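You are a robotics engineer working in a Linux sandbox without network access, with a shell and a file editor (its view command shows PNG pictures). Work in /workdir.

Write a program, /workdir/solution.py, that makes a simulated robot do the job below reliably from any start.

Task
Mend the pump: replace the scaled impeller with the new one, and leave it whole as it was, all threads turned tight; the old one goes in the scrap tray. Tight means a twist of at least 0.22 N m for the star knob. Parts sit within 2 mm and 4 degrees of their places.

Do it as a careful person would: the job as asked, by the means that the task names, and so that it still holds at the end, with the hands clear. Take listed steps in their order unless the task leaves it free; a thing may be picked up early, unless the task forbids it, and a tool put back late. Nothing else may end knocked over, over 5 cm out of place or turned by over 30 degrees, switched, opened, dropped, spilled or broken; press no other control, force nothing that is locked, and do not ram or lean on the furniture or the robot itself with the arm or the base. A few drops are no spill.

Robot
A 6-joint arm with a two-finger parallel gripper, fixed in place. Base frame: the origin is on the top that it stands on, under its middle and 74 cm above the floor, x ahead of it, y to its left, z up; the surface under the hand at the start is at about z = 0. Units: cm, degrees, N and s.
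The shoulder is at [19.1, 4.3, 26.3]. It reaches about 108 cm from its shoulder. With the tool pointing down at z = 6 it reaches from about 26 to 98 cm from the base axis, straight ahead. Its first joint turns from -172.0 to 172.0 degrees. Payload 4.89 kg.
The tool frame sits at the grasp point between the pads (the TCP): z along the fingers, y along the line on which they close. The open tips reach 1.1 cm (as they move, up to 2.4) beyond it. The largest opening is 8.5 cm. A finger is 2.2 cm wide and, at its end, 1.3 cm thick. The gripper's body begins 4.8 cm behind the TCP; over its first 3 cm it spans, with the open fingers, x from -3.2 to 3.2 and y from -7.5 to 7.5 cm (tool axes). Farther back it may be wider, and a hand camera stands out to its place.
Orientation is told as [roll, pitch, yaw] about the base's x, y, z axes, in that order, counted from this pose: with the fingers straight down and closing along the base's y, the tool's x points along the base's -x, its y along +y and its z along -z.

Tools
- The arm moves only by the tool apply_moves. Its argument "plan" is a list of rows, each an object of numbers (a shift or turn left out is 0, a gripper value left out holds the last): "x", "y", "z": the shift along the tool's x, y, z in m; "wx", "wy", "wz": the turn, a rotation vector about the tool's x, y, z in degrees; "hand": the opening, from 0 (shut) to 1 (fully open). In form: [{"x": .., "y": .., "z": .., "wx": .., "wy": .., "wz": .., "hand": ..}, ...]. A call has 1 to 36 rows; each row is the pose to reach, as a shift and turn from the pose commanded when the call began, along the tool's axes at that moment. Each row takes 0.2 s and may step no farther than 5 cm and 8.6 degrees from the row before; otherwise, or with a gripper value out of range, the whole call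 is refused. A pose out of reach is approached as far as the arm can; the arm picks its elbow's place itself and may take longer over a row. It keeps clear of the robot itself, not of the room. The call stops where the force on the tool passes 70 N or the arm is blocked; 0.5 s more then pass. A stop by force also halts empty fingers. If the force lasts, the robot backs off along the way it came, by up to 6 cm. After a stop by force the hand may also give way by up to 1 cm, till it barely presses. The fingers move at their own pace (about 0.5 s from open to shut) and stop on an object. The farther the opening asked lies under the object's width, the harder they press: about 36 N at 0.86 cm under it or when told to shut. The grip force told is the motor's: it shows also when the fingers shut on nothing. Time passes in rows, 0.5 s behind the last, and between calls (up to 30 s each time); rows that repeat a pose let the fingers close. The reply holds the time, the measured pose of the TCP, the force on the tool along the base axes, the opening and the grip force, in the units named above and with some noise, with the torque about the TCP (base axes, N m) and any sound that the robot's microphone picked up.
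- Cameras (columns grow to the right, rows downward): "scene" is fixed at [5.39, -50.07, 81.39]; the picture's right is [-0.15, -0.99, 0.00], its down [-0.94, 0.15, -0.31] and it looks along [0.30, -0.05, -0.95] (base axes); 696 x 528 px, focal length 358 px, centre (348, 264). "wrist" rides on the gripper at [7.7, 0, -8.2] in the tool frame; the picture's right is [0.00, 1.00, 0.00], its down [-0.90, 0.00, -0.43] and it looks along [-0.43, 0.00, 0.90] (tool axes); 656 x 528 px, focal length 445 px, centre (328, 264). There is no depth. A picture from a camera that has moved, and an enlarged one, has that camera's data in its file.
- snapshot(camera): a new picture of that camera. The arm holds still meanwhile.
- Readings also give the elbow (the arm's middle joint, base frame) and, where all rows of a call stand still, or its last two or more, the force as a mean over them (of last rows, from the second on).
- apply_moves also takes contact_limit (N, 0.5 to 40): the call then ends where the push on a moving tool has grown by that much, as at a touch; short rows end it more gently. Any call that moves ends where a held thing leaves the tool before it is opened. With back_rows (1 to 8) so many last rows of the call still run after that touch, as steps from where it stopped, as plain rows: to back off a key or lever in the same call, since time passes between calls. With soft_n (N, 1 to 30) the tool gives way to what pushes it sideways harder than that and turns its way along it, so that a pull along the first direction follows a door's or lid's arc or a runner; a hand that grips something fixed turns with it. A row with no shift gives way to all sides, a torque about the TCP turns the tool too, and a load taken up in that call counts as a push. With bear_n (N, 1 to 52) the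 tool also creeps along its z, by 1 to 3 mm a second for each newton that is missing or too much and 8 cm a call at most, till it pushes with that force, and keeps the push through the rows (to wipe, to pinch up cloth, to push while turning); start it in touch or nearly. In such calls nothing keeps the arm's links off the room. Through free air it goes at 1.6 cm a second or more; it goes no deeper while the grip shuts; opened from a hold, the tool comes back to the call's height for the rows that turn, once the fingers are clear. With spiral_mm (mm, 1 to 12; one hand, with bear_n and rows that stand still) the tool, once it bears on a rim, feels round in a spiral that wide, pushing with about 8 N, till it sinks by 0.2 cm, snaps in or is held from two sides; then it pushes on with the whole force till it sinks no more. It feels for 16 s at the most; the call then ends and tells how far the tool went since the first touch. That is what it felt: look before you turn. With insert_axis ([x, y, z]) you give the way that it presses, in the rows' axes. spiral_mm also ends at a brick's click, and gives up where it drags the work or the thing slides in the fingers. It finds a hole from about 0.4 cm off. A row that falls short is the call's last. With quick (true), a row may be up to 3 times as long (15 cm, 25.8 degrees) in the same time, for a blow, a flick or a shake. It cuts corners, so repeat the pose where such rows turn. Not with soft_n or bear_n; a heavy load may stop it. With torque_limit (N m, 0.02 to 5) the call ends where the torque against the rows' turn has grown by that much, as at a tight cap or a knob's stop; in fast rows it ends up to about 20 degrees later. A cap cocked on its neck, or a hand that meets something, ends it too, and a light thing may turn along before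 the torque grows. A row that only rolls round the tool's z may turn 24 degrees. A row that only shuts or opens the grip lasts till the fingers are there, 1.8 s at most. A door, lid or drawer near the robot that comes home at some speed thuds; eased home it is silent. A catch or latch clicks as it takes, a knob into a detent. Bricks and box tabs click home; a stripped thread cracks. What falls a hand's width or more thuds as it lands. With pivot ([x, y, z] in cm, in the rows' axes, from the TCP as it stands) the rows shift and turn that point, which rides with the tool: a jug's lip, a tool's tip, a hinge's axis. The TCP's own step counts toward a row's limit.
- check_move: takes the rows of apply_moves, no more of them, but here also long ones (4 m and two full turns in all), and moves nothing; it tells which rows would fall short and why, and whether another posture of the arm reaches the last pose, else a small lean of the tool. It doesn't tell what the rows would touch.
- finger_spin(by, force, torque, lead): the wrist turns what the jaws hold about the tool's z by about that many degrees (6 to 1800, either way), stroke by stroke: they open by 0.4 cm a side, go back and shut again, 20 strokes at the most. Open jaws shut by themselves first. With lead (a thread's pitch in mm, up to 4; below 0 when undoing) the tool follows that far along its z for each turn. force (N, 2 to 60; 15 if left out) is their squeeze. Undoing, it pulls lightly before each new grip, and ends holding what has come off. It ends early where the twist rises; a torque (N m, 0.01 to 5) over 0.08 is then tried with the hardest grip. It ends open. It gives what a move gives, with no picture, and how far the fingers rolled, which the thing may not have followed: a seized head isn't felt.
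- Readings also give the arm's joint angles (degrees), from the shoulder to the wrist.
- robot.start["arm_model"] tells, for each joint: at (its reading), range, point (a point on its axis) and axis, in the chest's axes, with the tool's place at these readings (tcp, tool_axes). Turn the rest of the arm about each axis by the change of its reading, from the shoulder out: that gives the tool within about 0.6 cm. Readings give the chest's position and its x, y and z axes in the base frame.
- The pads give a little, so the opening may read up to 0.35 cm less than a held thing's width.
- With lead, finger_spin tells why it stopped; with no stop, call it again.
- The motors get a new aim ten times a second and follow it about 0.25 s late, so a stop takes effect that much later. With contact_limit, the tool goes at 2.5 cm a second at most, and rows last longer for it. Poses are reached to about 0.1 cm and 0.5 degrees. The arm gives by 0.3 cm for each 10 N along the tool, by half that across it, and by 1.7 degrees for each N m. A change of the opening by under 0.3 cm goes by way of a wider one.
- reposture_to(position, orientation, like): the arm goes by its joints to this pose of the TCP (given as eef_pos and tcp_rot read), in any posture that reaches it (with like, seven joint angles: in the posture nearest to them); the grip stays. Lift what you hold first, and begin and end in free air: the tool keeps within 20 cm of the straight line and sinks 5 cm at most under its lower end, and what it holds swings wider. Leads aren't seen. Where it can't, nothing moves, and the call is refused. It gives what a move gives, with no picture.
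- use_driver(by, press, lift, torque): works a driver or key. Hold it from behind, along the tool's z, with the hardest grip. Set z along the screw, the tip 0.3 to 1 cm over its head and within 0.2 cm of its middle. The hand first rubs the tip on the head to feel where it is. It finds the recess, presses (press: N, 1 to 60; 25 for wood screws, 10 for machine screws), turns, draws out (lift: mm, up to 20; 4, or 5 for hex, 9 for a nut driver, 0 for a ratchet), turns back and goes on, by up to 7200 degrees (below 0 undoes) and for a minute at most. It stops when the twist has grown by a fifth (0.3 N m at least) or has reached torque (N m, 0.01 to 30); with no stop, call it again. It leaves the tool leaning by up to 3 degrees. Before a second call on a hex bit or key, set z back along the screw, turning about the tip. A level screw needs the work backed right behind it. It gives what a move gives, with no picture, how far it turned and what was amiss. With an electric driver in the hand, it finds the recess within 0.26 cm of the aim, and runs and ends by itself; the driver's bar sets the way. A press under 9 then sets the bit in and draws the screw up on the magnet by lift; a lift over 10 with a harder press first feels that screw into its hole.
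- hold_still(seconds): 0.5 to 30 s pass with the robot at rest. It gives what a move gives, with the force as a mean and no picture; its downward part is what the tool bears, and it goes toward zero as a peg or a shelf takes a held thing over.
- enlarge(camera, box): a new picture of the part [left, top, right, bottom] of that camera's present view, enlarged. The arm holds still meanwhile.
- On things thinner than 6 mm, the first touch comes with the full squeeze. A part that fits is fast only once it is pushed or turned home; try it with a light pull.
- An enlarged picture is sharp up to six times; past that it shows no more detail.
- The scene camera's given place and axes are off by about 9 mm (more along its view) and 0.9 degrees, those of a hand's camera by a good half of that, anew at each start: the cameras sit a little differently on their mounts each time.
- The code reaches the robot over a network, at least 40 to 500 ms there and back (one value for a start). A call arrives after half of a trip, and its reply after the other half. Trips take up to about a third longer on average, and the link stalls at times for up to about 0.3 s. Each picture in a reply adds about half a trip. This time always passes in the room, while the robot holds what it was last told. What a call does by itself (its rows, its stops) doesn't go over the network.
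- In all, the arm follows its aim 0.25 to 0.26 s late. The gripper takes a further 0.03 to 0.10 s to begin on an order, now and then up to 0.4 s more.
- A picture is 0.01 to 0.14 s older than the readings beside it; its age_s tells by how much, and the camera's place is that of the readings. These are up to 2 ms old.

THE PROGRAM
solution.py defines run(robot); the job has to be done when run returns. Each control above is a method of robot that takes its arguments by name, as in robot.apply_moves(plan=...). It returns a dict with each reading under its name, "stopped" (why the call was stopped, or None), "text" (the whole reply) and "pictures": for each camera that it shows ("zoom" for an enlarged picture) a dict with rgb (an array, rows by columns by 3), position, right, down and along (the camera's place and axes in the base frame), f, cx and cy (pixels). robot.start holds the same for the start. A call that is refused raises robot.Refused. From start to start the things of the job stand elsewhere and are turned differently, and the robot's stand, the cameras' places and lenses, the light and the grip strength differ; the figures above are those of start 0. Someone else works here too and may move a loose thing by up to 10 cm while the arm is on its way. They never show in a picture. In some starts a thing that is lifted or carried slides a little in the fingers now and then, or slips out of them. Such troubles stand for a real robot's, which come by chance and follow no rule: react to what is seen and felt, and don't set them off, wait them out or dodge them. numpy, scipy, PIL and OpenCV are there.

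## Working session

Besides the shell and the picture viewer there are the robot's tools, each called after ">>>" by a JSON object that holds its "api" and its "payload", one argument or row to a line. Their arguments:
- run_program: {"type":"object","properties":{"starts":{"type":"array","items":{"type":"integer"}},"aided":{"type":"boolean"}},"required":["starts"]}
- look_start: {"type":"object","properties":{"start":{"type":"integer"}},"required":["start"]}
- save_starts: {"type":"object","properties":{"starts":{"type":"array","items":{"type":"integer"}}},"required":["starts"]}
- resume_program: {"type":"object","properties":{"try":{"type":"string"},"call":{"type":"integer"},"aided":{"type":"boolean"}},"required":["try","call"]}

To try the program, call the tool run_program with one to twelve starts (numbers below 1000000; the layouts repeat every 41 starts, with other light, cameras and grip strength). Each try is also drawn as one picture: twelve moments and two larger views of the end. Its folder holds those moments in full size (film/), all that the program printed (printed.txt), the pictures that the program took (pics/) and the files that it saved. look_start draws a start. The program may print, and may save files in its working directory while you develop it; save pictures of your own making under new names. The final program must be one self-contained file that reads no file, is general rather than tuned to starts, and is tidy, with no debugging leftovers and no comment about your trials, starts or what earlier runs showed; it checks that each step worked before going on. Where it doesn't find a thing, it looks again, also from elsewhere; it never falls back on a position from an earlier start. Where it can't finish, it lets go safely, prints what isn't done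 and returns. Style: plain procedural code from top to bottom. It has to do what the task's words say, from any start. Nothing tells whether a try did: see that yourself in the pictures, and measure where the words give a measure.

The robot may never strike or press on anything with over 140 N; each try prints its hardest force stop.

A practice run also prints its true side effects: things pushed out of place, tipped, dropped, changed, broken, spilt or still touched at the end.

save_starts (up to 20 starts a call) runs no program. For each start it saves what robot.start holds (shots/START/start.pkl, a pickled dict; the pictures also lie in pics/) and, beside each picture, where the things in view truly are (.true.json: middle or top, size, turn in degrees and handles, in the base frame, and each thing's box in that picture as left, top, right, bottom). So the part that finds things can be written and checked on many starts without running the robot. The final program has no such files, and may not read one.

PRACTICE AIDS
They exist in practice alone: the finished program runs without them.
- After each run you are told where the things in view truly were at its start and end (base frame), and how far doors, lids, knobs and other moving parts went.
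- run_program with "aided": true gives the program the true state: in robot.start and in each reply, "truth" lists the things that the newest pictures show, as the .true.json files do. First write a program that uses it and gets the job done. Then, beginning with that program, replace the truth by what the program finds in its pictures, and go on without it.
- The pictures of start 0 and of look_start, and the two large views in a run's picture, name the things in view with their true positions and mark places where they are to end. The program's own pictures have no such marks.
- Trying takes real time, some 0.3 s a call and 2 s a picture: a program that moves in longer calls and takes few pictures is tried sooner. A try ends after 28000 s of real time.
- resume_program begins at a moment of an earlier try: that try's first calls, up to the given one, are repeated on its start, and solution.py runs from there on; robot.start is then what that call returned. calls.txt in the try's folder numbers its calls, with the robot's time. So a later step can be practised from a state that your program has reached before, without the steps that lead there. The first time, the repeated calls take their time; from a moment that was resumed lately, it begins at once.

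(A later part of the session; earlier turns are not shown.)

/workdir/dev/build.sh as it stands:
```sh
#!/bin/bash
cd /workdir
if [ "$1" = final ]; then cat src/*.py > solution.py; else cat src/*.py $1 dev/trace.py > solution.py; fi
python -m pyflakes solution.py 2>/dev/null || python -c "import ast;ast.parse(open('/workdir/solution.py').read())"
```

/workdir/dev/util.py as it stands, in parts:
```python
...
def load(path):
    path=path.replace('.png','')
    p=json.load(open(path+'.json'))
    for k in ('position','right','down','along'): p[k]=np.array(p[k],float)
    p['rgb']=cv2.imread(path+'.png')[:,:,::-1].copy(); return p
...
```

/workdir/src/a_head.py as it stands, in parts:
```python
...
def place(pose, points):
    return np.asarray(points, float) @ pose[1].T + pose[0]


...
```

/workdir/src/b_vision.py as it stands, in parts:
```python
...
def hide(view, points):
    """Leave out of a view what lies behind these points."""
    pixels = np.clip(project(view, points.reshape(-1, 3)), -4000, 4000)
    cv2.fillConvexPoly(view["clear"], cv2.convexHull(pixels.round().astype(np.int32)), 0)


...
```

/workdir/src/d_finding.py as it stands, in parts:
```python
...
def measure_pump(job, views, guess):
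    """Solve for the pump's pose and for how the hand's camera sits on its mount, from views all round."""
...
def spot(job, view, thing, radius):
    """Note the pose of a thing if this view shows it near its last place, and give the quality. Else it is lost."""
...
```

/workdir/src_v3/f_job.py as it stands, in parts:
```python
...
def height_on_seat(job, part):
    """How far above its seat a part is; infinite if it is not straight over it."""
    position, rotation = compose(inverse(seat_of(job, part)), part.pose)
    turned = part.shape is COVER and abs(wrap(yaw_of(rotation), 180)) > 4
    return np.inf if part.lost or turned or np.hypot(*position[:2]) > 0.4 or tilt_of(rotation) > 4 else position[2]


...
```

```bash
cd /workdir; cat src/e_handling.py src/f_job.py
```

```text
# ---------------------------------------------------------------- picking up and putting down

def grasps(thing):
    """The ways to hold a thing as it lies: a standing knob by its flats, a standing cover along its ears."""
    shape, (position, rotation) = thing.shape, thing.pose
    tilt, spins = tilt_of(rotation), range(shape["repeat"] // 2, 360, shape["repeat"] or 15)
    if 30 < tilt < 150:
        rotation = yawed(np.degrees(np.arctan2(rotation[1, 2], rotation[0, 2]))) @ turn([0, tilt, 0])
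    if 30 < tilt < 150 or shape is COVER and tilt > 10:
        spins = range(0, 360, 30)
    ways = [((shape["hold"] * UP, LEVEL), shape["width"], 0)]
    ways += [(backed((height * UP, turn([0, slant, 0])), depth), width, slant)
             for height, depth, width, slants in shape["grips"] for slant in slants]
    found = [SimpleNamespace(hand=compose((position, rotation @ yawed(spin)), hand), width=width, slant=slant)
             for spin in spins for hand, width, slant in ways]
    return [grasp for grasp in found if tilt_of(grasp.hand[1]) < MOST_LEAN]


def choose_grasp(job, thing):
    """The grasp with the least strain and slant."""
    options = grasps(thing)
    if not options:
        raise RuntimeError(f"the {thing.shape['name']} cannot be held as it lies")
    return min(options, key=lambda grasp: strain(job, grasp.hand, grasp.width, grasp.width + 2.2)
               + abs(grasp.slant) / 35 + 0.7 * (grasp.slant != 0))


def same_grasp(thing, grasp):
    """The grasp that is nearest to an earlier one, for the pose that the thing is now known to have."""
    return min(grasps(thing), key=lambda other: (other.width != grasp.width, angle_between(other.hand[1], grasp.hand[1])
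                                                 + abs(other.slant - grasp.slant)), default=grasp)


def refit(job, thing, slack=0.7, lift=0.1):
    """Measure a thing again, close to where it is thought to be. If it is not there, it counts as lost."""
    quality, pose = refitted(look(job), thing.shape, thing.pose, slack, lift)
    thing.lost = quality < PART_MATCH
    if not thing.lost:
        thing.pose = pose
    return not thing.lost


def reach_round(job, thing):
    """Bring the open fingers round a thing, looking at it on the way. Gives the grasp, or None if that failed."""
    grasp = choose_grasp(job, thing)
    job.tried.append(grasp.hand)
    travel(job, backed(grasp.hand, APPROACH), grasp.width + 2.2)
    for distance in (APPROACH, 4, 0):
        goal = within_reach(job, backed(grasp.hand, distance))
        blocked = touch(job, goal, 5) and (distance > 0 or np.linalg.norm(job.hand[0] - goal[0]) > 0.8)
        seen = not blocked and (spot(job, look(job), thing, 14) if distance == APPROACH else refit(job, thing))
        planned, grasp = grasp, same_grasp(thing, grasp)
        if not seen or np.linalg.norm(grasp.hand[0] - planned.hand[0]) > (2 if distance else 0.8):
            back_off(job, APPROACH - distance + blocked)
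            return None
    if touch(job, grasp.hand, 5):
        back_off(job, 0.3)
    return grasp


def check_grip(job):
    """Measure how the held thing sits in the hand; it may have slid or tipped between the pads. True if it was seen."""
    shape, view = job.held.shape, look(job, past_load=False)
    view.update(origin=place(inverse(view["hand"]), view["origin"]), axes=view["axes"] @ view["hand"][1])
    spin = 10 if shape["repeat"] and tilt_of(job.grasp[1]) < 10 else 0.1
    freedom = (0.5, 0.15, 0.5, 1, 6, spin)
    quality, grasp = best_of(fit(view, shape, (job.grasp[0], job.grasp[1] @ yawed(angle)), freedom)
                             for angle in ((0, 30) if shape is KNOB else (0,)))
    if quality < 0.62:
        quality, grasp = best_of([(quality, grasp)] + [
            fit(view, shape, nudged(job.grasp, shape, np.array([x, 0, z, 0, tip, 0])), freedom, (14, 9, 6, 4, 2, 2))
            for x in (-0.6, 0, 0.6) for z in (0, -0.7, -1.4, -2.1) for tip in (-12, 0, 12)])
    if quality < PART_MATCH:
        return False
    if tilt_of(grasp[1].T @ job.grasp[1]) < 1.5:
        untipped = job.grasp[1] @ yawed(yaw_of(job.grasp[1].T @ grasp[1]))
        grasp = fit(view, shape, (grasp[0], untipped), (0.5, 0.15, 0.5, 0.02, 0.02, spin), (5, 3, 2))[1]
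    job.grasp = grasp
    return True


def take_hold(job, thing, width):
    """Shut the fingers on the thing that they are round."""
    job.width = set_fingers(job, 0)
    if abs(job.width - width) > 0.45:
        thing.lost = True
        set_fingers(job, max(width, job.width) + 1.6)
        back_off(job)
        raise RuntimeError(f"the fingers did not get hold of the {thing.shape['name']}")
    job.held, job.grasp = thing, compose(inverse(job.hand), thing.pose)


def draw_up(job):
    """Lift the held thing a little. If it sticks or stays behind, it is set back."""
    thing, start, grasp = job.held, job.aim, job.grasp
    stuck = touch(job, raised(start, 2.5), 15)
    seen = check_grip(job)
    if stuck or np.linalg.norm(job.grasp[0] - grasp[0]) > 0.8 or not seen and tilt_of(grasp[1]) < 10:
        touch(job, start)
        let_go(job)
        thing.lost = True
        raise RuntimeError(f"the {thing.shape['name']} does not come up with the fingers")
    outward = at_height(middle(thing.shape, thing.pose) - job.pump[0], 0)
    shortfall = PUMP_RADIUS + min(thing.shape["radius"], 5) - np.linalg.norm(outward)
    if shortfall > 0 and lowest(thing.shape, thing.pose) < 3:
        touch(job, (job.aim[0] + 2 * UP + shortfall * unit(outward), job.aim[1]))


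def take(job, thing):
    """Take a loose thing in the best way that it allows, wherever it is by now."""
    for _ in range(6):
        find(job, thing)
        grasp = reach_round(job, thing)
        if grasp:
            take_hold(job, thing, grasp.width)
            draw_up(job)
            job.tried.clear()
            return
    raise RuntimeError(f"the {thing.shape['name']} could not be picked up")


def let_go(job):
    """Open the fingers a little and draw them back, clear of the thing."""
    thing, job.held = job.held, None
    if thing:
        position, rotation = compose(job.hand, job.grasp)
        thing.pose = (position, yawed(yaw_of(rotation)) if tilt_of(rotation) < 5 else rotation)
    set_fingers(job, job.reading["grip_width"] + 1.6)
    back_off(job, 4.5 + tilt_of(job.aim[1]) / 10)


def carry_over(job, point):
    """Carry the held thing over a point. Gives the pose that it is to take there."""
    goal = placing(job, point)[1]
    job.tried.append(holding_at(job, goal))
    travel(job, holding_at(job, goal))
    return goal


def set_down(job, goal):
    """Lower the held thing to its goal and let go of it. False if it came to rest on something else."""
    thing, floor = job.held, lowest(job.held.shape, goal)
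    glide(job, holding_at(job, raised(goal, 9.0)))
    if not touch(job, holding_at(job, raised(goal, -1.0))):
        return False
    if lowest(thing.shape, compose(job.hand, job.grasp)) - floor > 0.5:
        check_grip(job)
    if lowest(thing.shape, compose(job.hand, job.grasp)) - floor > 0.8:
        return False
    let_go(job)
    job.tried.clear()
    spot(job, look(job), thing, 8)
    return True


def park(job):
    """Put the held thing on a bare place of the table."""
    thing = job.held
    for _ in range(6):
        point = parking_place(job, thing)
        goal = carry_over(job, point)
        if is_bare(job, look(job), point, max(3.0, thing.shape["radius"] - 1)):
            if set_down(job, goal):
                return
            job.table &= apart(job.grid, point) > 3
    raise RuntimeError(f"the {thing.shape['name']} could not be put down")


def pick_up(job, thing):
    """Take a loose thing by its top. If it lies on its side or in a tight place, stand it up in the open first."""
    for _ in range(6):
        take(job, thing)
        if tilt_of(job.grasp[1]) < (6 if thing.shape is KNOB else 20):
            return
        park(job)
    raise RuntimeError(f"the {thing.shape['name']} could not be stood up")


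# ---------------------------------------------------------------- work on the pump

def height_on_seat(job, part):
    """How far above its seat a part is; infinite if it is not straight over it."""
    position, rotation = compose(inverse(seat_of(job, part)), part.pose)
    turned = part.shape is COVER and abs(wrap(yaw_of(rotation), 180)) > 4
    return np.inf if part.lost or turned or np.hypot(*position[:2]) > 0.4 or tilt_of(rotation) > 4 else position[2]


def in_tray(job, part):
    x, y, _ = place(inverse(job.tray.pose), middle(part.shape, part.pose))
    inside = abs(x) < TRAY_INSIDE[0] - 1 and abs(y) < TRAY_INSIDE[1] - 1
    return inside and not part.lost and lowest(part.shape, part.pose) < 1.2


def put_aside(job, part):
    """Stand a loose part on the table, clear of the pump."""
    for _ in range(6):
        if not job.held:
            find(job, part)
            upright = tilt_of(part.pose[1]) < 5 and part.pose[0][2] < 0.8
            if upright and apart(part.pose[0], job.pump[0]) > PUMP_RADIUS + 2 and not in_tray(job, part):
                return
            take(job, part)
        park(job)
    raise RuntimeError(f"the {part.shape['name']} could not be put aside")


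def spin(job, by, **options):
    """Turn a knob by strokes of the fingers. Gives why that ended early, or an empty text."""
    reply = take_reading(job, job.robot.finger_spin(by=by, force=30, lead=PITCH if by > 0 else -PITCH, **options))
    job.aim = job.hand
    return reply["stopped"] or ""


def measure_knob(job, knob):
    if not refit(job, knob, 0.1, 0.4) or height_on_seat(job, knob) > 1.3:
        knob.lost = True
        back_off(job)
        raise RuntimeError("a star knob is not on its stud")


def centre_on_knob(job, knob):
    """Measure how high a knob is on its stud, and set the open fingers straight round it again."""
    measure_knob(job, knob)
    glide(job, (knob.pose[0] + KNOB["hold"] * UP, yawed(yaw_of(job.hand[1]))))


def across_studs(job, position):
    """The hand at a position, turned so that its fingers close across the line of the studs."""
    return min(((position, job.pump[1] @ yawed(angle)) for angle in (0, 180)),
               key=lambda pose: strain(job, pose, KNOB["width"], KNOB["width"] + 1.6))


def reach_knob(job, knob):
    over = SimpleNamespace(hand=across_studs(job, knob.pose[0] + KNOB["hold"] * UP), width=KNOB["width"], slant=0)
    travel(job, over.hand, KNOB["width"] + 1.6)
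    measure_knob(job, knob)
    if touch(job, same_grasp(knob, over).hand, 5):
        raise RuntimeError("a star knob could not be reached")
    centre_on_knob(job, knob)


def unscrew(job, knob):
    find(job, knob)
    if height_on_seat(job, knob) < 1.3:
        reach_knob(job, knob)
        for calls_left in range(8, -1, -1):
            if "come off" in spin(job, -1800):
                break
            centre_on_knob(job, knob)
            if not calls_left:
                raise RuntimeError("a star knob does not come off")
        knob.pose = (job.hand[0] - KNOB["hold"] * UP, job.hand[1] @ yawed(30))
        take_hold(job, knob, KNOB["width"])
        draw_up(job)
    put_aside(job, knob)


def scrap(job, old):
    for _ in range(6):
        if not job.held:
            find(job, old)
            if in_tray(job, old):
                return
            take(job, old)
        last = job.tray.pose[0]
        goal = carry_over(job, at_height(last, TRAY_FLOOR))
        if spot(job, look(job), job.tray, 14) and apart(last, job.tray.pose[0]) < 1.5:
            set_down(job, goal)
        find(job, job.tray)
    raise RuntimeError("the scaled impeller could not be put in the tray")


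def foot_height(job):
    return compose(job.hand, job.grasp)[0][2]


def insert(job, foot, entry):
    """Lower the held part over its seat till its foot is at this height. The foot meets its guide at entry."""
    part = job.held
    position = at_height(seat_of(job, part)[0], foot)
    if part.shape is COVER:
        goal = min(((position, job.pump[1] @ yawed(angle)) for angle in (0, 180)),
                   key=lambda pose: strain_holding(job, pose))
    else:
        goal = (position, yawed(yaw_of(across_studs(job, position + part.shape["hold"] * UP)[1] @ job.grasp[1])))
    above = holding_at(job, raised(goal, entry - foot + 0.3))
    travel(job, above)
    if touch(job, above) and not (check_grip(job) and foot_height(job) < entry + 0.4):
        raise RuntimeError(f"something is in the way of the {part.shape['name']}")
    settle(job, holding_at(job, raised(goal, entry - foot + 0.3)))
    for push in (4, 12):
        touch(job, raised(job.aim, foot - foot_height(job) - 0.8), push)
        if foot_height(job) < foot + 0.2 or check_grip(job) and foot_height(job) < foot + 0.2:
            return
    send(job, [job.aim] * 3, bear_n=10, spiral_mm=4, insert_axis=(TOOL_AXES @ -job.aim[1][2]).tolist())
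    job.aim = job.hand
    if foot_height(job) > foot + 0.2:
        raise RuntimeError(f"the {part.shape['name']} does not go into its place")


def fit_part(job, part):
    """Put the new impeller on its shaft, or the cover on its studs."""
    find(job, part)
    if height_on_seat(job, part) > 0.3:
        pick_up(job, part)
        insert(job, part.seat[2], part.entry)
        let_go(job)
        spot(job, look(job), part, 8)
    if height_on_seat(job, part) > 0.3:
        raise RuntimeError(f"the {part.shape['name']} does not sit in its place")


def screw_on(job, knob):
    """Turn a knob down until, twice in a row, it sits on the cover and takes the full torque."""
    find(job, knob)
    if height_on_seat(job, knob) < 1.3:
        reach_knob(job, knob)
    else:
        pick_up(job, knob)
        insert(job, THREAD_START, knob.entry)
        knob.pose, job.held = (compose(job.hand, job.grasp)[0], LEVEL), None
    was_tight = False
    for _ in range(8):
        tight = "torque" in spin(job, 1800, torque=TIGHT)
        centre_on_knob(job, knob)
        if tight and height_on_seat(job, knob) > 0.2:
            break
        if tight and was_tight:
            let_go(job)
            return
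        was_tight = tight
    let_go(job)
    unscrew(job, knob)
    raise RuntimeError("a star knob does not go down on its thread")


def inspect(job, old):
    """See that the pump is whole, and that the scaled impeller lies in the tray."""
    travel(job, overhead(job, job.pump[0], 25), WIDEST)
    view = look(job)
    for part in [job.cover] + job.knobs:
        if not spot(job, view, part, 8) or height_on_seat(job, part) > 0.4:
            raise RuntimeError(f"the {part.shape['name']} is not in its place")
    for thing in (job.tray, old):
        look_closely(job, thing)
        find(job, thing)
    scrap(job, old)


# ---------------------------------------------------------------- the job

def new_job(robot):
    job = SimpleNamespace(robot=robot, mount=np.zeros(6), held=None, things=[], fixtures=[], tried=[])
    take_reading(job, robot.start)
    job.aim = job.hand
    job.base = np.array(robot.start["chest position"][:2]) + robot.start["arm_model"]["point"][0][:2]
    job.shoulder = at_height(job.base, robot.start["chest position"][2])
    job.knobs = [SimpleNamespace(shape=KNOB, seat=np.array([x, 0, KNOB_SEAT]), entry=STUD_TOP, lost=False)
                 for x in (-STUD_X, STUD_X)]
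    job.cover = SimpleNamespace(shape=COVER, seat=COVER_SEAT * UP, entry=STUD_TOP - 0.7, lost=False)
    job.old = SimpleNamespace(shape=SCALED, seat=IMPELLER_SEAT * UP, lost=False)
    job.new = SimpleNamespace(shape=IMPELLER, seat=IMPELLER_SEAT * UP, entry=STUD_TOP - 1.5, lost=True)
    job.tray = SimpleNamespace(shape=TRAY, lost=True)
    return job


def prepare(job, _):
    take_working_posture(job)
    survey(job)


def carry_out(job, step, thing):
    """Do a step. After a mishap, put down what is held and take the step up again from how things are."""
    for tries_left in range(5, -1, -1):
        try:
            if job.held:
                touch(job, raised(job.aim, 2.5), 20)
                park(job)
            return step(job, thing)
        except (RuntimeError, job.robot.Refused):
            if not tries_left:
                raise


def leave_off(job):
    """Put down what is still held, on a bare place or else right below, and lift the open hand clear."""
    with suppress(RuntimeError, job.robot.Refused):
        if job.held:
            park(job)
    with suppress(RuntimeError, job.robot.Refused):
        if job.held:
            touch(job, raised(job.aim, -job.aim[0][2]))
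            let_go(job)
        travel(job, (at_height(job.aim[0], 35), yawed(yaw_of(job.aim[1]))), WIDEST)


def run(robot):
    job = new_job(robot)
    steps = [("find the pump and its parts", prepare, None),
             ("take off the first knob", unscrew, job.knobs[0]),
             ("take off the second knob", unscrew, job.knobs[1]),
             ("take off the cover", put_aside, job.cover),
             ("put the scaled impeller in the tray", scrap, job.old),
             ("fit the new impeller", fit_part, job.new),
             ("put the cover back", fit_part, job.cover),
             ("tighten the first knob", screw_on, job.knobs[0]),
             ("tighten the second knob", screw_on, job.knobs[1]),
             ("see that all is in its place", inspect, job.old)]
    for index, (_, step, thing) in enumerate(steps):
        try:
            carry_out(job, step, thing)
        except (RuntimeError, robot.Refused) as error:
            if step is scrap and job.old.lost:
                continue
            print(f"Stopped, because {error}. Not done: {'; '.join(words for words, _, _ in steps[index:])}.")
            break
    else:
        print("The pump is mended.")
    leave_off(job)
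```

```bash
cd /workdir; cat dev/L; cat dev/x6.py; cat dev/trace.py; sed -n 200,290p runs/026_start35/log.txt | cut -c1-220
```

```text
#!/bin/bash
# L run [from-pattern] [n] [width]: condensed log
f=/workdir/runs/$1/log.txt
grep -v "^ *File\|^    [a-z~^]\|snaps\|<search_upright\|<marks" $f | sed -e 's/^ *//; s/contact_limit/cl/; s/stopped in row/STOP/; s/the force on the tool changed by as much.*/touch/; s/, / /g; s/ apply / /' | awk -v p="$2" 'p==""||f||$0~p{f=1;print}' | head -${3:-60} | cut -c1-${4:-170}

def drop_cover(job, rng, kind):
    cover = job.cover
    inland = job.pump[1][:, 1] * (1 if sample(distance_transform_edt(job.off_table < 3).astype(np.float32), (place(job.pump, [0, 20, 0]) - job.grid[0, 0])[None, :2])[0] > 0 else -1)
    if kind == 'tray':
        target = job.tray.pose[0] + rng.uniform(2, 8) * (yawed(rng.uniform(-90, 90)) @ inland)
        u = unit(at_height(target - job.pump[0], 0)); r = apart(target, job.pump[0])
    else:
        u = yawed(rng.uniform(-80, 80)) @ inland; r = rng.uniform(2.5, 9.5)
    over = min(((at_height(job.pump[0], 15.2), job.pump[1] @ yawed(a)) for a in (0, 180)), key=lambda p: strain_holding(job, p))
    start = holding_at(job, over); travel(job, start); glide(job, start)
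    ds = [d for d in r + np.arange(-36, 1, 3.0) if d > 0.3] + [r + 2, r + 3, r + 3]
    rows = []
    for d in ds:
        shift, _ = compose(inverse(job.aim), (start[0] + d * u, start[1])); v = TOOL_AXES @ shift / 100
        rows.append(dict(x=v[0], y=v[1], z=v[2]))
    rows[-4]['hand'] = 0.85
    job.held = None
    take_reading(job, job.robot.apply_moves(plan=rows)); job.aim = job.hand
    cover.pose, cover.lost = compose(job.hand, job.grasp), True
    _log('INJECT', kind, round(r, 1))

def true_cover(job):
    r = job.robot.snapshot(camera='scene')
    return ([t for t in r['truth'] if 'cover' in t['name']] + [None])[0]

def run(robot):
    job = new_job(robot)
    rng = np.random.default_rng(int(abs(sum(robot.start['eef_pos'])) * 1000) + SEED)
    for step, thing in ((prepare, None), (unscrew, job.knobs[0]), (unscrew, job.knobs[1])):
        carry_out(job, step, thing)
    for n in range(ROUNDS):
        pick_up(job, job.cover)
        drop_cover(job, rng, 'tray' if rng.random() < 0.25 else 'pump')
        if PICTURES:
            last = job.cover.pose[0]
            for h, w in ((32, None), (40, -90), (40, 90)):
                travel(job, overhead(job, last, h, w), WIDEST); look(job)
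            t = true_cover(job)
            if t is None: print('gone'); break
            _log('CASE', t)
            c = np.array(t['centre'])
            for w in (-120, 0, 120):
                travel(job, overhead(job, c, max(c[2] + 16, 24), w), WIDEST); look(job)
            print(n, t['centre'], t['tilt'], end=' ')
            if t['tilt'] > 5: break
        t = true_cover(job); _log('CASE', t); print(t and (t['centre'], t['tilt']), end=' ')
        try:
            carry_out(job, put_aside, job.cover); print('ok', end='; ')
        except RuntimeError as e:
            print('FAILED', e); break
SEED, ROUNDS, PICTURES = 1, 3, False


# ---- development tracing (not part of the final program)
import time as _time, traceback as _tb, functools as _ft
_F = {}
def _log(*a):
    print(*a, file=_F['f'], flush=True)
def _fmt(v):
    if isinstance(v, SimpleNamespace):
        return 'job' if hasattr(v, 'robot') else v.shape['name'] if hasattr(v, 'shape') else 'G%s w%.1f s%d' % (_fmt(v.hand), v.width, v.slant)
        return 'view' if 'smooth' in v else v.get('name', 'dict')
    if isinstance(v, tuple) and len(v) == 2 and isinstance(v[0], np.ndarray) and isinstance(v[1], np.ndarray) and v[1].shape == (3, 3):
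        return '(%.2f %.2f %.2f y%.1f t%.1f@%.0f)' % (*v[0], yaw_of(v[1]), tilt_of(v[1]), np.degrees(np.arctan2(v[1][1, 2], v[1][0, 2])))
    if isinstance(v, np.ndarray):
        return str(np.round(v, 2).tolist()) if v.size < 12 else 'arr'
    if isinstance(v, (list, tuple)):
        return '[' + ' '.join(map(_fmt, v)) + ']' if len(v) < 7 else 'list%d' % len(v)
    if isinstance(v, (float, np.floating)):
        return '%.2f' % v
    return str(v)
def _traced(name, f):
    def g(*a, **k):
        _F['d'] += 1
        if a and hasattr(a[0], 'robot'): _F['job'] = a[0]
        pre = '  ' * _F['d']
        was_lost = name == 'find' and a[1].lost
        if name in _LOUD or was_lost: _log(pre + '>' + name, *[_fmt(x) for x in a if _fmt(x) != 'job'])
        try:
            r = f(*a, **k)
        except Exception as e:
            _log(pre + '!' + name, repr(e)); raise
        finally:
            _F['d'] -= 1
        extra = ''
        job = a[0] if a and isinstance(a[0], SimpleNamespace) else None
        if name == 'check_grip': extra = 'q%.2f grasp=' % _F['b'] + _fmt(job.grasp) + ' part=' + _fmt(compose(job.hand, job.grasp))
        if name == 'find' and not was_lost: return r
        if name == 'sightings': r_ = sorted(r, key=lambda x: -x[0]); _log(pre + '<sightings', len(r), _fmt(r_[:3])); return r
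        if name == 'refitted': _F['q'] = r[0]; return r
        if name == 'best_of': _F['b'] = r[0]; return r
        if name in ('refit', 'spot', 'find'): extra = 'q%.2f pose=' % _F.get('q', 0) + _fmt([x for x in a if hasattr(x, 'shape') and isinstance(x, SimpleNamespace)][0].pose)
        if name == 'pump_marks': r_ = r; _log(pre + '<marks', _fmt(r[0])); return r
        if name == 'measure_pump': extra = _fmt(job.mount) + _fmt(job.pump)
        if name == 'settle': extra = 'hand=' + _fmt(job.hand)
        _log(pre + '<' + name, *([] if name in _LOUD else [_fmt(x) for x in a if _fmt(x) not in ('job', 'view')]), '->', _fmt(r), extra)
        return r
    return g
_LOUD = 'survey unscrew scrap fit_part screw_on pick_up put_aside take park insert inspect'.split()
for _n in _LOUD + 'measure_pump find refit refitted best_of spot check_grip sightings settle set_down is_bare parking_place choose_grasp carry_over take_hold draw_up'.split():
    if _n in globals(): globals()[_n] = _traced(_n, globals()[_n])
class _Proxy:
    def __init__(s, robot):
        s._r = robot; s.start = robot.start; s.Refused = robot.Refused; s.n = 0; s.count = None; s.truth = {}
    def __getattr__(s, name):
        def call(**k):
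            s.n += 1
            j = _F.get('job')
            if name == 'apply_moves' and j is not None and 'DROP' in globals():
                if j.held is None: s.count = None
                elif not all('hand' in row for row in k['plan']):
                    if s.count is None: s.count = DROP(j)
                    n = len(k['plan'])
                    if s.count < n and 'bear_n' not in k:
                        i = int(s.count); plan = [dict(r) for r in k['plan'][:i + 3]]
                        while len(plan) < i + 5: plan.append(dict(plan[-1]))
                        plan[i]['hand'] = (j.width + 1.0) / 8.5; plan[i + 4]['hand'] = 0.0
                        plan += [dict(plan[-1]), dict(plan[-1])]
                        k = dict(plan=plan[:36]); _log('INJECT', j.held.shape['name'], 'row', i, 'of', n); s.count = 1e9
                    s.count -= n
            r = getattr(s._r, name)(**k)
            pre = '  ' * (_F['d'] + 1) + '#%d %s' % (s.n, name[:5])
            if 'eef_pos' in r:
                known = ('clock', 'eef_pos', 'tcp_rot', 'force', 'torque', 'grip_width', 'gripper_force', 'joint angles', 'elbow', 'chest', 'joints allow', 'mean force')
                _log(pre, len(k.get('plan', [])), {a: b for a, b in k.items() if a != 'plan'} or '', 't%.0f' % r['clock'], r['eef_pos'], r['tcp_rot'], 'F', r['force'], 'Tz', r['torque'][2], 'w', r['grip_width'], 'j7', r['joint angles'][6],
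                     ' | '.join(l[:110] for l in r['text'].split('\n') if not l.startswith(known)))
            else:
                if k.get('camera') == 'wrist':
                    _F['w'] = _F.get('w', 0) + 1
                    if 'job' in _F:
                        import pickle, os, gzip
                        os.makedirs('st', exist_ok=True)
                        j = _F['job']
                        pickle.dump({a: b for a, b in vars(j).items() if a not in ('robot', 'grid', 'reading')} | {'reading': {a: b for a, b in j.reading.items() if a != 'pictures'}, 'truth': r.get('truth')}, gzip.open('st/%d.pkl' % _F['w'], 'wb'))
                _log(pre, k.get('camera'), 'w%d' % _F.get('w', 0))
            seen = []
            for t in r.get('truth') or []:
                if 'centre' in t:
                    line = '%s %s y%s t%s z%s' % (t['name'], t['centre'][:2], t['yaw'], t.get('tilt'), t['foot_top_z'][0])
                    if line not in s.truth: seen.append(line)
                    s.truth[line] = 1
            if seen: _log('      TRUE', ' ; '.join(seen))
            return r
        return call
_run = run
def run(robot):
    _F['f'] = open('log.txt', 'w'); _F['d'] = 0
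    try:
        _run(_Proxy(robot))
    except Exception:
        _log(_tb.format_exc()); print(_tb.format_exc()[-300:])
      !carry_over RuntimeError('the cover has slipped out of the fingers')
    !park RuntimeError('the cover has slipped out of the fingers')
  !put_aside RuntimeError('the cover has slipped out of the fingers')
  >put_aside cover
    >find cover
      #96 apply 15  t593 [76.4, 12.93, 31.95] [0.0, 0.1, -101.4] F [0.2, 0.4, -0.9] Tz 0.02 w 8.52 j7 101.0 
      #97 snaps wrist w31
      <sightings 10 [[0.89 (70.72 8.63 4.91 y-28.8 t131.8@-81)] [0.88 (70.72 8.63 4.91 y-28.7 t131.8@-81)] [0.88 (70.72 8.63 4.91 y-28.7 t131.7@-81)]]
      #98 apply 6  t620 [70.84, 6.58, 26.68] [0.1, 0.1, -125.8] F [0.2, 0.5, 0.6] Tz -0.01 w 8.52 j7 119.7 
      #99 snaps wrist w32
        <sightings 5 [[0.83 (70.72 8.65 4.91 y-28.6 t131.9@-81)] [0.83 (70.71 8.65 4.90 y-28.6 t131.9@-81)] [0.82 (70.71 8.65 4.91 y-28.6 t131.9@-81)]]
      <spot cover 5 -> 0.83 q0.97 pose=(70.72 8.65 4.91 y-28.6 t131.9@-81)
    <find cover -> None q0.97 pose=(70.72 8.65 4.91 y-28.6 t131.9@-81)
    >take cover
      <choose_grasp cover -> G(70.85 9.16 5.84 y-64.4 t29.9@-16) w8.0 s-115 
      #100 apply 15  t639 [75.74, 7.84, 19.67] [-23.1, 19.4, -68.3] F [0.0, -0.1, 0.6] Tz 0.02 w 8.52 j7 56.7 
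      #101 apply 11 {'contact_limit': 5} t642 [75.69, 7.82, 14.63] [-23.1, 19.4, -68.4] F [-0.8, 0.1, -0.8] Tz 0.0 w 8.52 j7 56.7 
      #102 snaps wrist w33
      <spot cover 14 -> 0.76 q0.76 pose=(70.62 8.64 4.91 y-28.6 t131.8@-81)
      #103 apply 13 {'contact_limit': 5} t645 [72.67, 8.7, 9.38] [-23.1, 19.4, -68.4] F [0.0, 0.2, -0.3] Tz -0.01 w 8.52 j7 57.1 
        #104 snaps wrist w34
      <refit cover -> True q0.83 pose=(70.60 8.64 4.93 y-28.8 t131.9@-82)
      #105 apply 9 {'contact_limit': 5} t648 [70.82, 9.21, 5.79] [-23.1, 19.4, -68.9] F [0.3, 0.1, 0.4] Tz -0.01 w 8.52 j7 57.6 
      TRUE pump cover [70.7, 6.8] y34.0 t131 z-5.0
        #106 snaps wrist w35
      TRUE pump cover [70.8, 6.8] y34.0 t131 z-5.0
      <refit cover -> True q0.99 pose=(70.39 8.67 4.92 y-22.9 t131.5@-79)
      #107 apply 1 {'contact_limit': 5} t649 [70.53, 9.29, 5.83] [-23.8, 19.1, -66.4] F [-0.3, -0.2, -1.2] Tz -0.03 w 8.52 j7 56.1 
        #108 apply 1  t651 [70.53, 9.27, 5.9] [-23.8, 19.1, -66.4] F [-0.2, -0.4, 0.0] Tz 0.02 w 8.01 j7 56.1 
      TRUE pump cover [70.7, 6.8] y35.0 t131 z-5.0
      <take_hold cover 8.00 -> None 
        #109 apply 5 {'contact_limit': 15} t652 [70.5, 9.29, 8.34] [-23.8, 19.1, -66.4] F [-0.3, 0.3, -1.2] Tz -0.04 w 8.01 j7 56.1 
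      TRUE pump cover [70.7, 6.9] y35.0 t131 z-2.6
          #110 snaps wrist w36
        <check_grip -> True q0.98 grasp=(0.76 -0.03 -0.89 y87.0 t114.8@0) part=(70.33 8.71 7.34 y-22.7 t131.5@-79)
      <draw_up -> None 
    <take -> None 
    >park
      <parking_place cover -> [78.08, 11.46, 0.0] 
        #111 apply 22  t672 [78.91, 14.82, 21.52] [0.5, -43.6, -105.0] F [0.5, 0.2, -1.5] Tz -0.01 w 8.01 j7 125.6 
      TRUE pump cover [78.0, 11.4] y-16.0 t71 z16.0
      <carry_over [78.08, 11.46, 0.0] -> (78.67 13.74 4.77 y-18.0 t70.8@-105) 
      #112 snaps wrist w37
      <is_bare [78.08, 11.46, 0.0] 6.80 -> True 
        #113 apply 2  t673 [78.92, 14.97, 14.09] [0.7, -44.1, -105.3] F [0.2, 1.0, -0.4] Tz 0.0 w 8.01 j7 126.3 
      TRUE pump cover [78.0, 11.5] y-16.0 t71 z8.6
        #114 apply 21 {'contact_limit': 4.0} t677 [78.94, 14.72, 4.82] [0.6, -44.0, -105.3] F [-0.9, -0.3, -1.2] Tz 0.0 w 8.01 j7 126.0 stopped in row 21: the force on the tool changed by as much as was asked; the comman
      TRUE pump cover [78.0, 11.3] y-16.0 t67 z-0.5
        #115 apply 1  t678 [78.94, 14.72, 4.81] [0.5, -44.0, -105.2] F [0.5, -0.7, -0.9] Tz 0.01 w 8.53 j7 126.0 
      TRUE pump cover [78.2, 11.1] y-21.0 t49 z-1.3
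        #116 apply 3  t680 [80.5, 20.78, 11.17] [0.6, -44.0, -105.2] F [0.2, 0.0, -1.1] Tz 0.0 w 8.53 j7 130.2 
      TRUE pump cover [77.8, 12.3] y-28.0 t0 z0.0
        #117 snaps wrist w38
          <sightings 4 [[0.71 (77.80 12.13 0.06 y152.4 t0.3@86)] [0.71 (77.81 12.13 0.06 y152.4 t0.3@84)] [0.58 (77.41 11.49 -0.11 y146.4 t5.1@43)]]
        <spot cover 8 -> 0.71 q0.29 pose=(77.80 12.13 0.06 y152.4 t0.3@86)
      <set_down (78.67 13.74 4.77 y-18.0 t70.8@-105) -> True 
    <park -> None 
  <put_aside -> None 
  >pick_up cover
    >take cover
      <choose_grasp cover -> G(77.81 12.15 4.66 y-117.6 t0.3@86) w4.5 s0 
      #118 apply 13  t713 [77.92, 12.22, 18.13] [0.0, 0.0, -117.8] F [0.1, -0.3, 0.1] Tz 0.03 w 6.65 j7 116.9 
      #119 apply 7 {'contact_limit': 5} t715 [77.9, 12.19, 14.65] [-0.1, -0.1, -117.8] F [0.6, -0.1, -0.2] Tz -0.04 w 6.65 j7 116.8 
      #120 snaps wrist w39
      <spot cover 14 -> 0.91 q0.91 pose=(77.83 12.22 -0.02 y152.4 t0.3@88)
      #121 apply 13 {'contact_limit': 5} t718 [77.77, 12.14, 8.61] [-0.1, -0.1, -117.8] F [0.3, -0.1, 0.0] Tz 0.02 w 6.65 j7 116.8 
        #122 snaps wrist w40
      <refit cover -> True q0.84 pose=(77.79 12.25 -0.01 y152.4 t0.2@92)
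      #123 apply 8 {'contact_limit': 5} t721 [77.91, 12.36, 4.72] [-0.1, -0.1, -117.8] F [0.6, 0.2, -0.4] Tz 0.01 w 6.65 j7 117.0 
        #124 snaps wrist w41
      <refit cover -> True q0.86 pose=(77.81 12.25 -0.02 y152.4 t0.2@94)
      #125 apply 1 {'contact_limit': 5} t722 [77.91, 12.33, 4.73] [0.2, -0.3, -117.5] F [0.5, -0.8, 0.8] Tz 0.05 w 6.65 j7 116.7 
        #126 apply 1  t724 [77.9, 12.32, 4.76] [0.1, -0.3, -117.5] F [-1.0, -0.5, 3.5] Tz -0.06 w 4.39 j7 116.7 
      TRUE pump cover [77.8, 12.2] y-28.0 t0 z0.0
      <take_hold cover 4.45 -> None 
        #127 apply 6 {'contact_limit': 15} t726 [77.74, 12.27, 7.06] [0.1, -0.3, -117.5] F [0.7, -0.8, -2.3] Tz 0.0 w 4.39 j7 116.7 
      TRUE pump cover [77.7, 12.2] y-28.0 t0 z0.4
          #128 snaps wrist w42
        <check_grip -> True q0.86 grasp=(0.04 -0.05 -6.68 y-90.0 t0.2@6) part=(77.67 12.22 0.38 y152.5 t0.2@93)
        #129 apply 5 {'contact_limit': 4.0} t730 [77.83, 12.15, 6.65] [0.2, -0.3, -117.5] F [0.5, -0.1, 0.9] Tz 0.02 w 4.39 j7 116.6 stopped in row 3: the force on the tool changed by as much as was asked; the commanded 
      TRUE pump cover [77.8, 12.1] y-28.0 t0 z0.0
        #130 apply 1  t731 [77.75, 12.24, 6.63] [0.1, -0.3, -117.5] F [0.2, 0.2, -0.7] Tz 0.03 w 6.0 j7 116.7 
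        #131 apply 2  t732 [78.09, 12.11, 11.1] [0.2, -0.3, -117.5] F [-0.1, -0.7, 0.7] Tz 0.0 w 6.0 j7 116.6 
      !draw_up RuntimeError('the cover does not come up with the fingers')
    !take RuntimeError('the cover does not come up with the fingers')
  !pick_up RuntimeError('the cover does not come up with the fingers')
Traceback (most recent call last):
  File "solution.py", line 1576, in run
    _run(_Proxy(robot))
    ~~~~^^^^^^^^^^^^^^^
  File "solution.py", line 1458, in run
```

```bash
cd /workdir; ls runs | tr '\n' ' '; ls runs/026_start12; cat runs/026_start12/printed.txt; ls keep shots | head -30; cat dev/x5.py; awk 'length>120{print FILENAME": "FNR}' src/*.py
```

```text
003_start1 004_start12 005_start12 006_start12 007_start12 008_start12 009_start13 009_start18 009_start27 009_start29 009_start31 009_start33 009_start38 009_start7 010_start0 010_start31 010_start33 010_start7 011_start0 011_start27 011_start7 012_start0 012_start27 012_start31 012_start7 013_start31 013_start7 014_start0 014_start27 014_start31 014_start7 015_start0 015_start12 015_start42 015_start43 015_start44 015_start45 015_start50 015_start51 015_start54 015_start55 015_start70 015_start74 016_start0 016_start50 016_start54 016_start70 017_start0 017_start31 017_start50 017_start54 017_start55 017_start7 017_start70 017_start74 018_start0 018_start31 018_start50 018_start54 018_start55 018_start7 018_start70 018_start74 019_start84 019_start85 019_start86 019_start87 020_start103 020_start110 020_start31 020_start50 020_start55 020_start7 020_start91 020_start98 021_start16 021_start22 021_start31 021_start35 021_start9 021_start91 022_start123 022_start124 022_start125 022_start126 022_start127 022_start128 022_start129 022_start130 022_start131 022_start132 022_start133 022_start134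 023_start135 023_start136 023_start137 023_start138 023_start139 023_start140 023_start141 023_start142 023_start143 023_start144 023_start145 023_start146 024_start147 024_start148 024_start149 024_start150 024_start151 024_start152 024_start153 024_start154 024_start155 024_start156 024_start157 024_start158 025_start0 025_start12 025_start14 025_start16 025_start18 025_start20 025_start22 025_start25 025_start29 025_start33 025_start35 025_start9 026_start12 026_start14 026_start16 026_start22 026_start33 026_start35 calls.txt
film
film.png
log.txt
pics
printed.txt
solution.py
st
([29.9, 28.8, 2.9], 180) ok; ([31.0, 3.5, 3.2], 147) ok; ([49.1, 23.1, 14.4], 13) ok; keep:

shots:
0
1
10
11
12
13
14
15
16
17
18
19
2
20
21
22
23
24
25
26
27
28
29
3
30
31
32

_rng = None; _seen = {}
def DROP(job):
    global _rng
    if _rng is None: _rng = np.random.default_rng(int(abs(sum(job.robot.start['eef_pos'])) * 1000) + SEED)
    on_pump = job.held.pose[0][2] > 5 and apart(job.held.pose[0], job.pump[0]) < 8
    key = (id(job.held), job.old.pose[0][2] > 5 and apart(job.old.pose[0], job.pump[0]) < 2)
    _seen[key] = _seen.get(key, 0) + 1
    if _seen[key] > 1 or _rng.random() > RATE[job.held.shape['name']]: return 1e9
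    return _rng.uniform(6, 36)
SEED = 2
RATE = {"star knob": 0.6, "cover": 0.3, "new impeller": 0.5, "scaled impeller": 0.5}
```

```bash
cd /workdir; ls shots/0 shots/0/pics; python - <<'E'
import json,glob
for f in glob.glob('shots/0/pics/*.true.json')[:1]:
    print(json.dumps(json.load(open(f)),indent=0)[:3500])
E
for s in 022_start123 022_start124 022_start125 023_start136 024_start150 024_start151 024_start152; do echo == $s; grep -n "measure_pump\|check_grip.*grasp=(.* -4\.[0-9]* y" runs/$s/log.txt | cut -c1-200; done
```

```text
shots/0:
pics
start.pkl

shots/0/pics:
000_scene.json
000_scene.png
000_scene.true.json
000_wrist.json
000_wrist.png
000_wrist.true.json
{
"time_s": 0.0,
"things": [
{
"name": "new impeller",
"centre": [
15.7,
-74.1,
3.5
],
"size": [
7.0,
7.0,
7.0
],
"yaw": 5.0,
"tilt": 0,
"foot_top_z": [
0.0,
7.0
]
},
{
"name": "pump cover",
"centre": [
30.5,
-65.0,
13.1
],
"size": [
15.6,
10.6,
5.0
],
"yaw": 90.0,
"tilt": 0,
"foot_top_z": [
10.6,
15.6
],
"box": [
0,
43,
118,
198
]
},
{
"name": "star knob",
"centre": [
30.5,
-71.6,
13.4
],
"size": [
3.5,
3.8,
2.7
],
"yaw": 90.0,
"tilt": 0,
"foot_top_z": [
12.0,
14.7
]
},
{
"name": "star knob",
"centre": [
30.5,
-58.4,
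13.4
],
"size": [
3.5,
3.8,
2.7
],
"yaw": 90.0,
"tilt": 0,
"foot_top_z": [
12.0,
14.7
],
"box": [
47,
99,
112,
161
]
},
{
"name": "scaled impeller",
"centre": [
30.5,
-65.0,
9.4
],
"size": [
7.0,
7.0,
7.0
],
"yaw": 90.0,
"tilt": 0,
"foot_top_z": [
5.9,
12.9
]
},
{
"name": "pump scrap",
"top": [
30.6,
-47.4,
0.4
],
"size": [
13.4,
11.4
],
"yaw": 173.0
},
{
"name": "scrap tray",
"centre": [
30.6,
-47.4,
1.8
],
"size": [
14.0,
12.0,
3.5
],
"yaw": 173.0,
"tilt": 0,
"foot_top_z": [
0.0,
3.5
],
"box": [
199,
15,
348,
199
]
}
]
}
== 022_start123
19:    <measure_pump [view view view view view view] (28.48 -65.68 10.60 y90.0 t0.0@0) -> None [0.12, -0.6, 0.87, -0.32, 0.04, -0.07](30.37 -64.99 0.00 y90.0 t0.0@0)
130:        <check_grip -> True q0.79 grasp=(0.07 0.01 -4.64 y90.2 t0.1@37) part=(30.51 -65.03 13.00 y90.1 t0.1@-35)
242:          <check_grip -> True q0.77 grasp=(-0.14 0.00 -4.64 y-90.0 t0.2@74) part=(10.99 -55.24 2.48 y81.2 t0.1@-49)
== 022_start124
19:    <measure_pump [view view view view view view] (30.46 -63.56 10.60 y90.0 t0.0@0) -> None [-0.02, 0.1, 0.15, 0.02, -0.36, 0.33](30.50 -65.03 0.00 y90.1 t0.0@0)
129:        <check_grip -> True q0.67 grasp=(-0.11 0.03 -4.62 y90.1 t0.3@-170) part=(30.36 -65.00 13.15 y90.2 t0.1@-80)
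260:          <check_grip -> True q0.79 grasp=(0.05 0.02 -4.69 y-90.0 t0.1@-154) part=(30.49 -25.23 2.43 y105.0 t0.1@-31)
272:      <check_grip -> True q0.77 grasp=(0.04 0.02 -4.68 y-90.1 t0.1@-154) part=(30.53 -65.06 12.40 y90.1 t0.2@-153)
== 022_start125
19:    <measure_pump [view view view view view view] (30.43 -64.98 10.60 y96.0 t0.0@0) -> None [-0.44, -0.58, 0.07, -0.19, -0.42, -0.23](30.38 -65.03 0.00 y90.1 t0.0@0)
130:        <check_grip -> True q0.61 grasp=(0.04 -0.01 -4.57 y89.6 t0.1@132) part=(30.49 -65.15 13.26 y90.0 t0.3@96)
243:          <check_grip -> True q0.73 grasp=(-0.02 0.00 -4.55 y-90.3 t0.3@-30) part=(31.54 -32.00 2.67 y104.1 t0.0@147)
== 023_start136
20:    <measure_pump [view view view view view view] (54.79 23.92 10.60 y0.0 t0.0@0) -> None [0.24, -0.41, -0.55, -0.11, -0.64, -0.15](54.93 25.47 0.00 y0.1 t0.0@0)
131:        <check_grip -> True q0.65 grasp=(-0.03 0.02 -4.66 y-90.1 t0.2@57) part=(54.94 25.45 13.16 y0.1 t0.0@-177)
241:          <check_grip -> True q0.80 grasp=(-0.07 0.01 -4.67 y90.0 t0.1@37) part=(76.90 27.51 2.44 y0.1 t0.1@-127)
== 024_start150
19:    <measure_pump [view view view view view view] (33.41 -66.11 10.60 y90.0 t0.0@0) -> None [-0.52, -0.23, -0.52, 0.32, -0.28, 0.44](30.53 -65.01 0.00 y89.8 t0.0@0)
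129:        <check_grip -> True q0.82 grasp=(-0.08 -0.03 -4.71 y90.2 t0.3@102) part=(30.46 -65.00 12.98 y89.9 t0.1@-70)
241:          <check_grip -> True q0.81 grasp=(0.04 0.00 -4.58 y-90.0 t0.3@-59) part=(31.50 -26.98 2.49 y105.2 t0.1@-104)
255:      <check_grip -> True q0.81 grasp=(0.03 0.00 -4.57 y-90.0 t0.3@-59) part=(30.57 -65.03 12.32 y90.0 t0.2@75)
== 024_start151
19:    <measure_pump [view view view view view view] (29.39 -55.19 10.60 y90.0 t0.0@0) -> None [-0.25, -0.01, 0.55, -0.77, -0.21, 0.14](30.58 -55.07 0.00 y89.9 t0.0@0)
130:        <check_grip -> True q0.63 grasp=(-0.12 -0.01 -4.63 y89.8 t0.2@-34) part=(30.32 -55.01 13.05 y89.9 t0.0@-157)
242:          <check_grip -> True q0.71 grasp=(-0.06 -0.02 -4.71 y90.1 t0.1@-69) part=(23.60 -74.10 2.38 y74.7 t0.1@-124)
255:      <check_grip -> True q0.66 grasp=(-0.06 -0.02 -4.70 y90.0 t0.2@-69) part=(30.52 -55.11 11.67 y89.8 t0.1@127)
== 024_start152
19:    <measure_pump [view view view view view view] (39.70 -46.89 10.60 y132.0 t0.0@0) -> None [0.34, -0.51, 0.6, 0.13, -0.24, 0.1](39.34 -45.59 0.00 y134.9 t0.0@0)
129:        <check_grip -> True q0.77 grasp=(0.05 -0.03 -4.60 y90.0 t0.1@103) part=(39.26 -45.78 13.15 y134.8 t0.0@-146)
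241:          <check_grip -> True q0.80 grasp=(-0.07 -0.03 -4.43 y89.9 t0.2@26) part=(57.49 -67.67 2.62 y134.9 t0.0@-102)
```

View /workdir/start0/pics/000_scene.png

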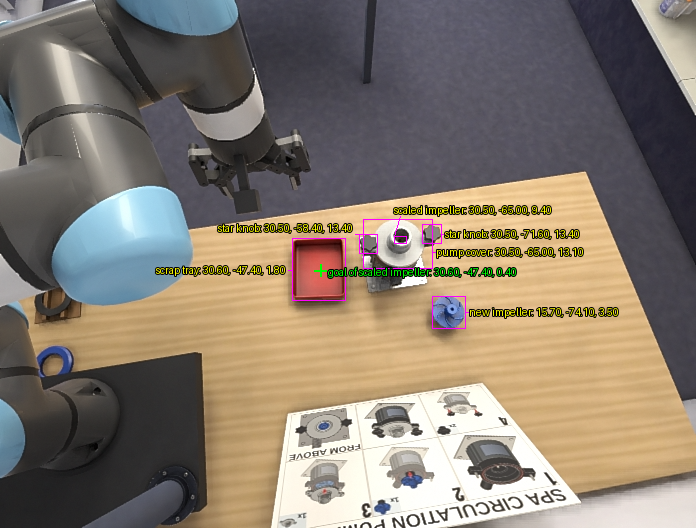

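```bash
cd /workdir; cat > dev/flip.py <<'E'
import re,glob,sys
for d in sorted(sum((glob.glob('runs/%s_*'%n) for n in sys.argv[1:]),[])):
    L=open(d+'/log.txt').read().split('\n'); out=[]
    for l in L:
        m=re.search(r'<measure_pump.*\]\(\S+ \S+ \S+ y(\S+)',l)
        if m: out.append('P%.0f'%float(m[1]))
        m=re.search(r'<(spot|find) cover.*pose=\(\S+ \S+ (\S+) y(\S+)',l)
        if m: out.append('s%.0f'%float(m[3]))
        m=re.search(r'<choose_grasp cover -> G\(\S+ \S+ \S+ y(\S+)',l)
        if m: out.append('G%.0f'%float(m[1]))
    print(d[5:],' '.join(out))
E
python dev/flip.py 022 023 024
```

```text
022_start123 P90 G-0 s90 s81 s81 G171 s81 s90 s92
022_start124 P90 G0 s90 s105 G-165 s105 s90 s92
022_start125 P90 G0 s90 s104 G-166 s104 s90 s92
022_start126 P90 G-0 s90 s75 G-15 s75 s65 s65 G-25 s65 s90 s92
022_start127 P90 G0 s90 s78 G-12 s78 s76 s76 G-14 s76 s90 s92
022_start128 P90 G0 s90 s108 G-162 s108 s90 s93
022_start129 P90 G0 s90 s90 G-0 s90 s90 s93
022_start130 P90 G-0 s90 s109 G-161 s109 s90 s92
022_start131 P90 G0 s90 s105 G-165 s105 s90 s89
022_start132 P-0 G90 s-0 s-0 G90 s-0 s-0 s-1
022_start133 P-0 G90 s-0 s-15 G75 s-15 s-0 s1
022_start134 P90 G-0 s90 s105 G15 s105 s90 s94
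023_start135 P-0 G90 s-0 s0 G-90 s0 s-0 s2
023_start136 P0 G90 s0 s0 G-90 s0 s0 s2
023_start137 P0 G90 s0 s-15 G75 s-15 s0 s2
023_start138 P0 G90 s0 s-15 G75 s-15 s0 s2
023_start139 P90 G0 s90 s75 G-15 s75 s90 s93
023_start140 P0 G90 s0 s7 G-83 s7 s4 s4 G-86 s4 s-0 s3
023_start141 P90 G-0 s90 s75 G-15 s75 s77 s77 G-13 s77 s90 s93
023_start142 P90 G0 s90 s75 G-15 s75 s90 s89
023_start143 P90 G-0 s90
023_start144 P90 G-0 s90 s105 G-165 s105 s90 s92
023_start145 P0 G90 s0 s-30 G60 s-30 s-0 s2
023_start146 P-0 G90 s-0 s-1 G89 s-1 s-0 s2
024_start147 P0 G90 s0 s0 G-90 s0 s0 s2
024_start148 P-0 G90 s-0 s-12 G-102 s-12 s-0 s2
024_start149 P0 G90 s-0 s-15 G75 s-15 s0 s2
024_start150 P90 G-0 s90 s105 G-165 s105 s90 s92
024_start151 P90 G-0 s90 s75 G-15 s75 s90 s93
024_start152 P135 G45 s135 s135 G45 s135 s135 s137
024_start153 P0 G90 s0 s-15 G75 s-15 s0 s2
024_start154 P-0 G90 s-0 s-1 G-91 s-1 s-0 s2
024_start155 P90 G-0 s90 s75 G-15 s75 s70 s70 G-20 s70 s90 s92
024_start156 P135 G45 s135 s120 G30 s120 s135 s137
024_start157 P90 G-0 s90 s90 G0 s90 s90 s92
024_start158 P-0 G90 s-0 s174 s174 s174 s3 s3
```

```bash
cd /workdir; python - <<'E'
import re
p='src/f_job.py'; s=open(p).read()
old='''    for part in [job.cover] + job.knobs:
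        if not spot(job, view, part, 8) or height_on_seat(job, part) > 0.4:
            raise RuntimeError(f"the {part.shape['name']} is not in its place")
'''
new='''    for part in job.knobs + [job.cover]:
        if not spot(job, view, part, 8) or height_on_seat(job, part) > 0.4:
            raise RuntimeError(f"the {part.shape['name']} is not in its place")
        hide(view, place(part.pose, part.shape["solids"]))
'''
assert old in s; open(p,'w').write(s.replace(old,new))
E
sed -i 's/^SEED = 2/SEED = 5/; s/^RATE = .*/RATE = {"star knob": 0.35, "cover": 0.6, "new impeller": 0.5, "scaled impeller": 0.5}/' dev/x5.py; dev/build.sh dev/x5.py; df -h . | tail -1; du -sh runs
```

```text
/dev/vda        252G  2.4G   79G   3% /
773M	runs
```

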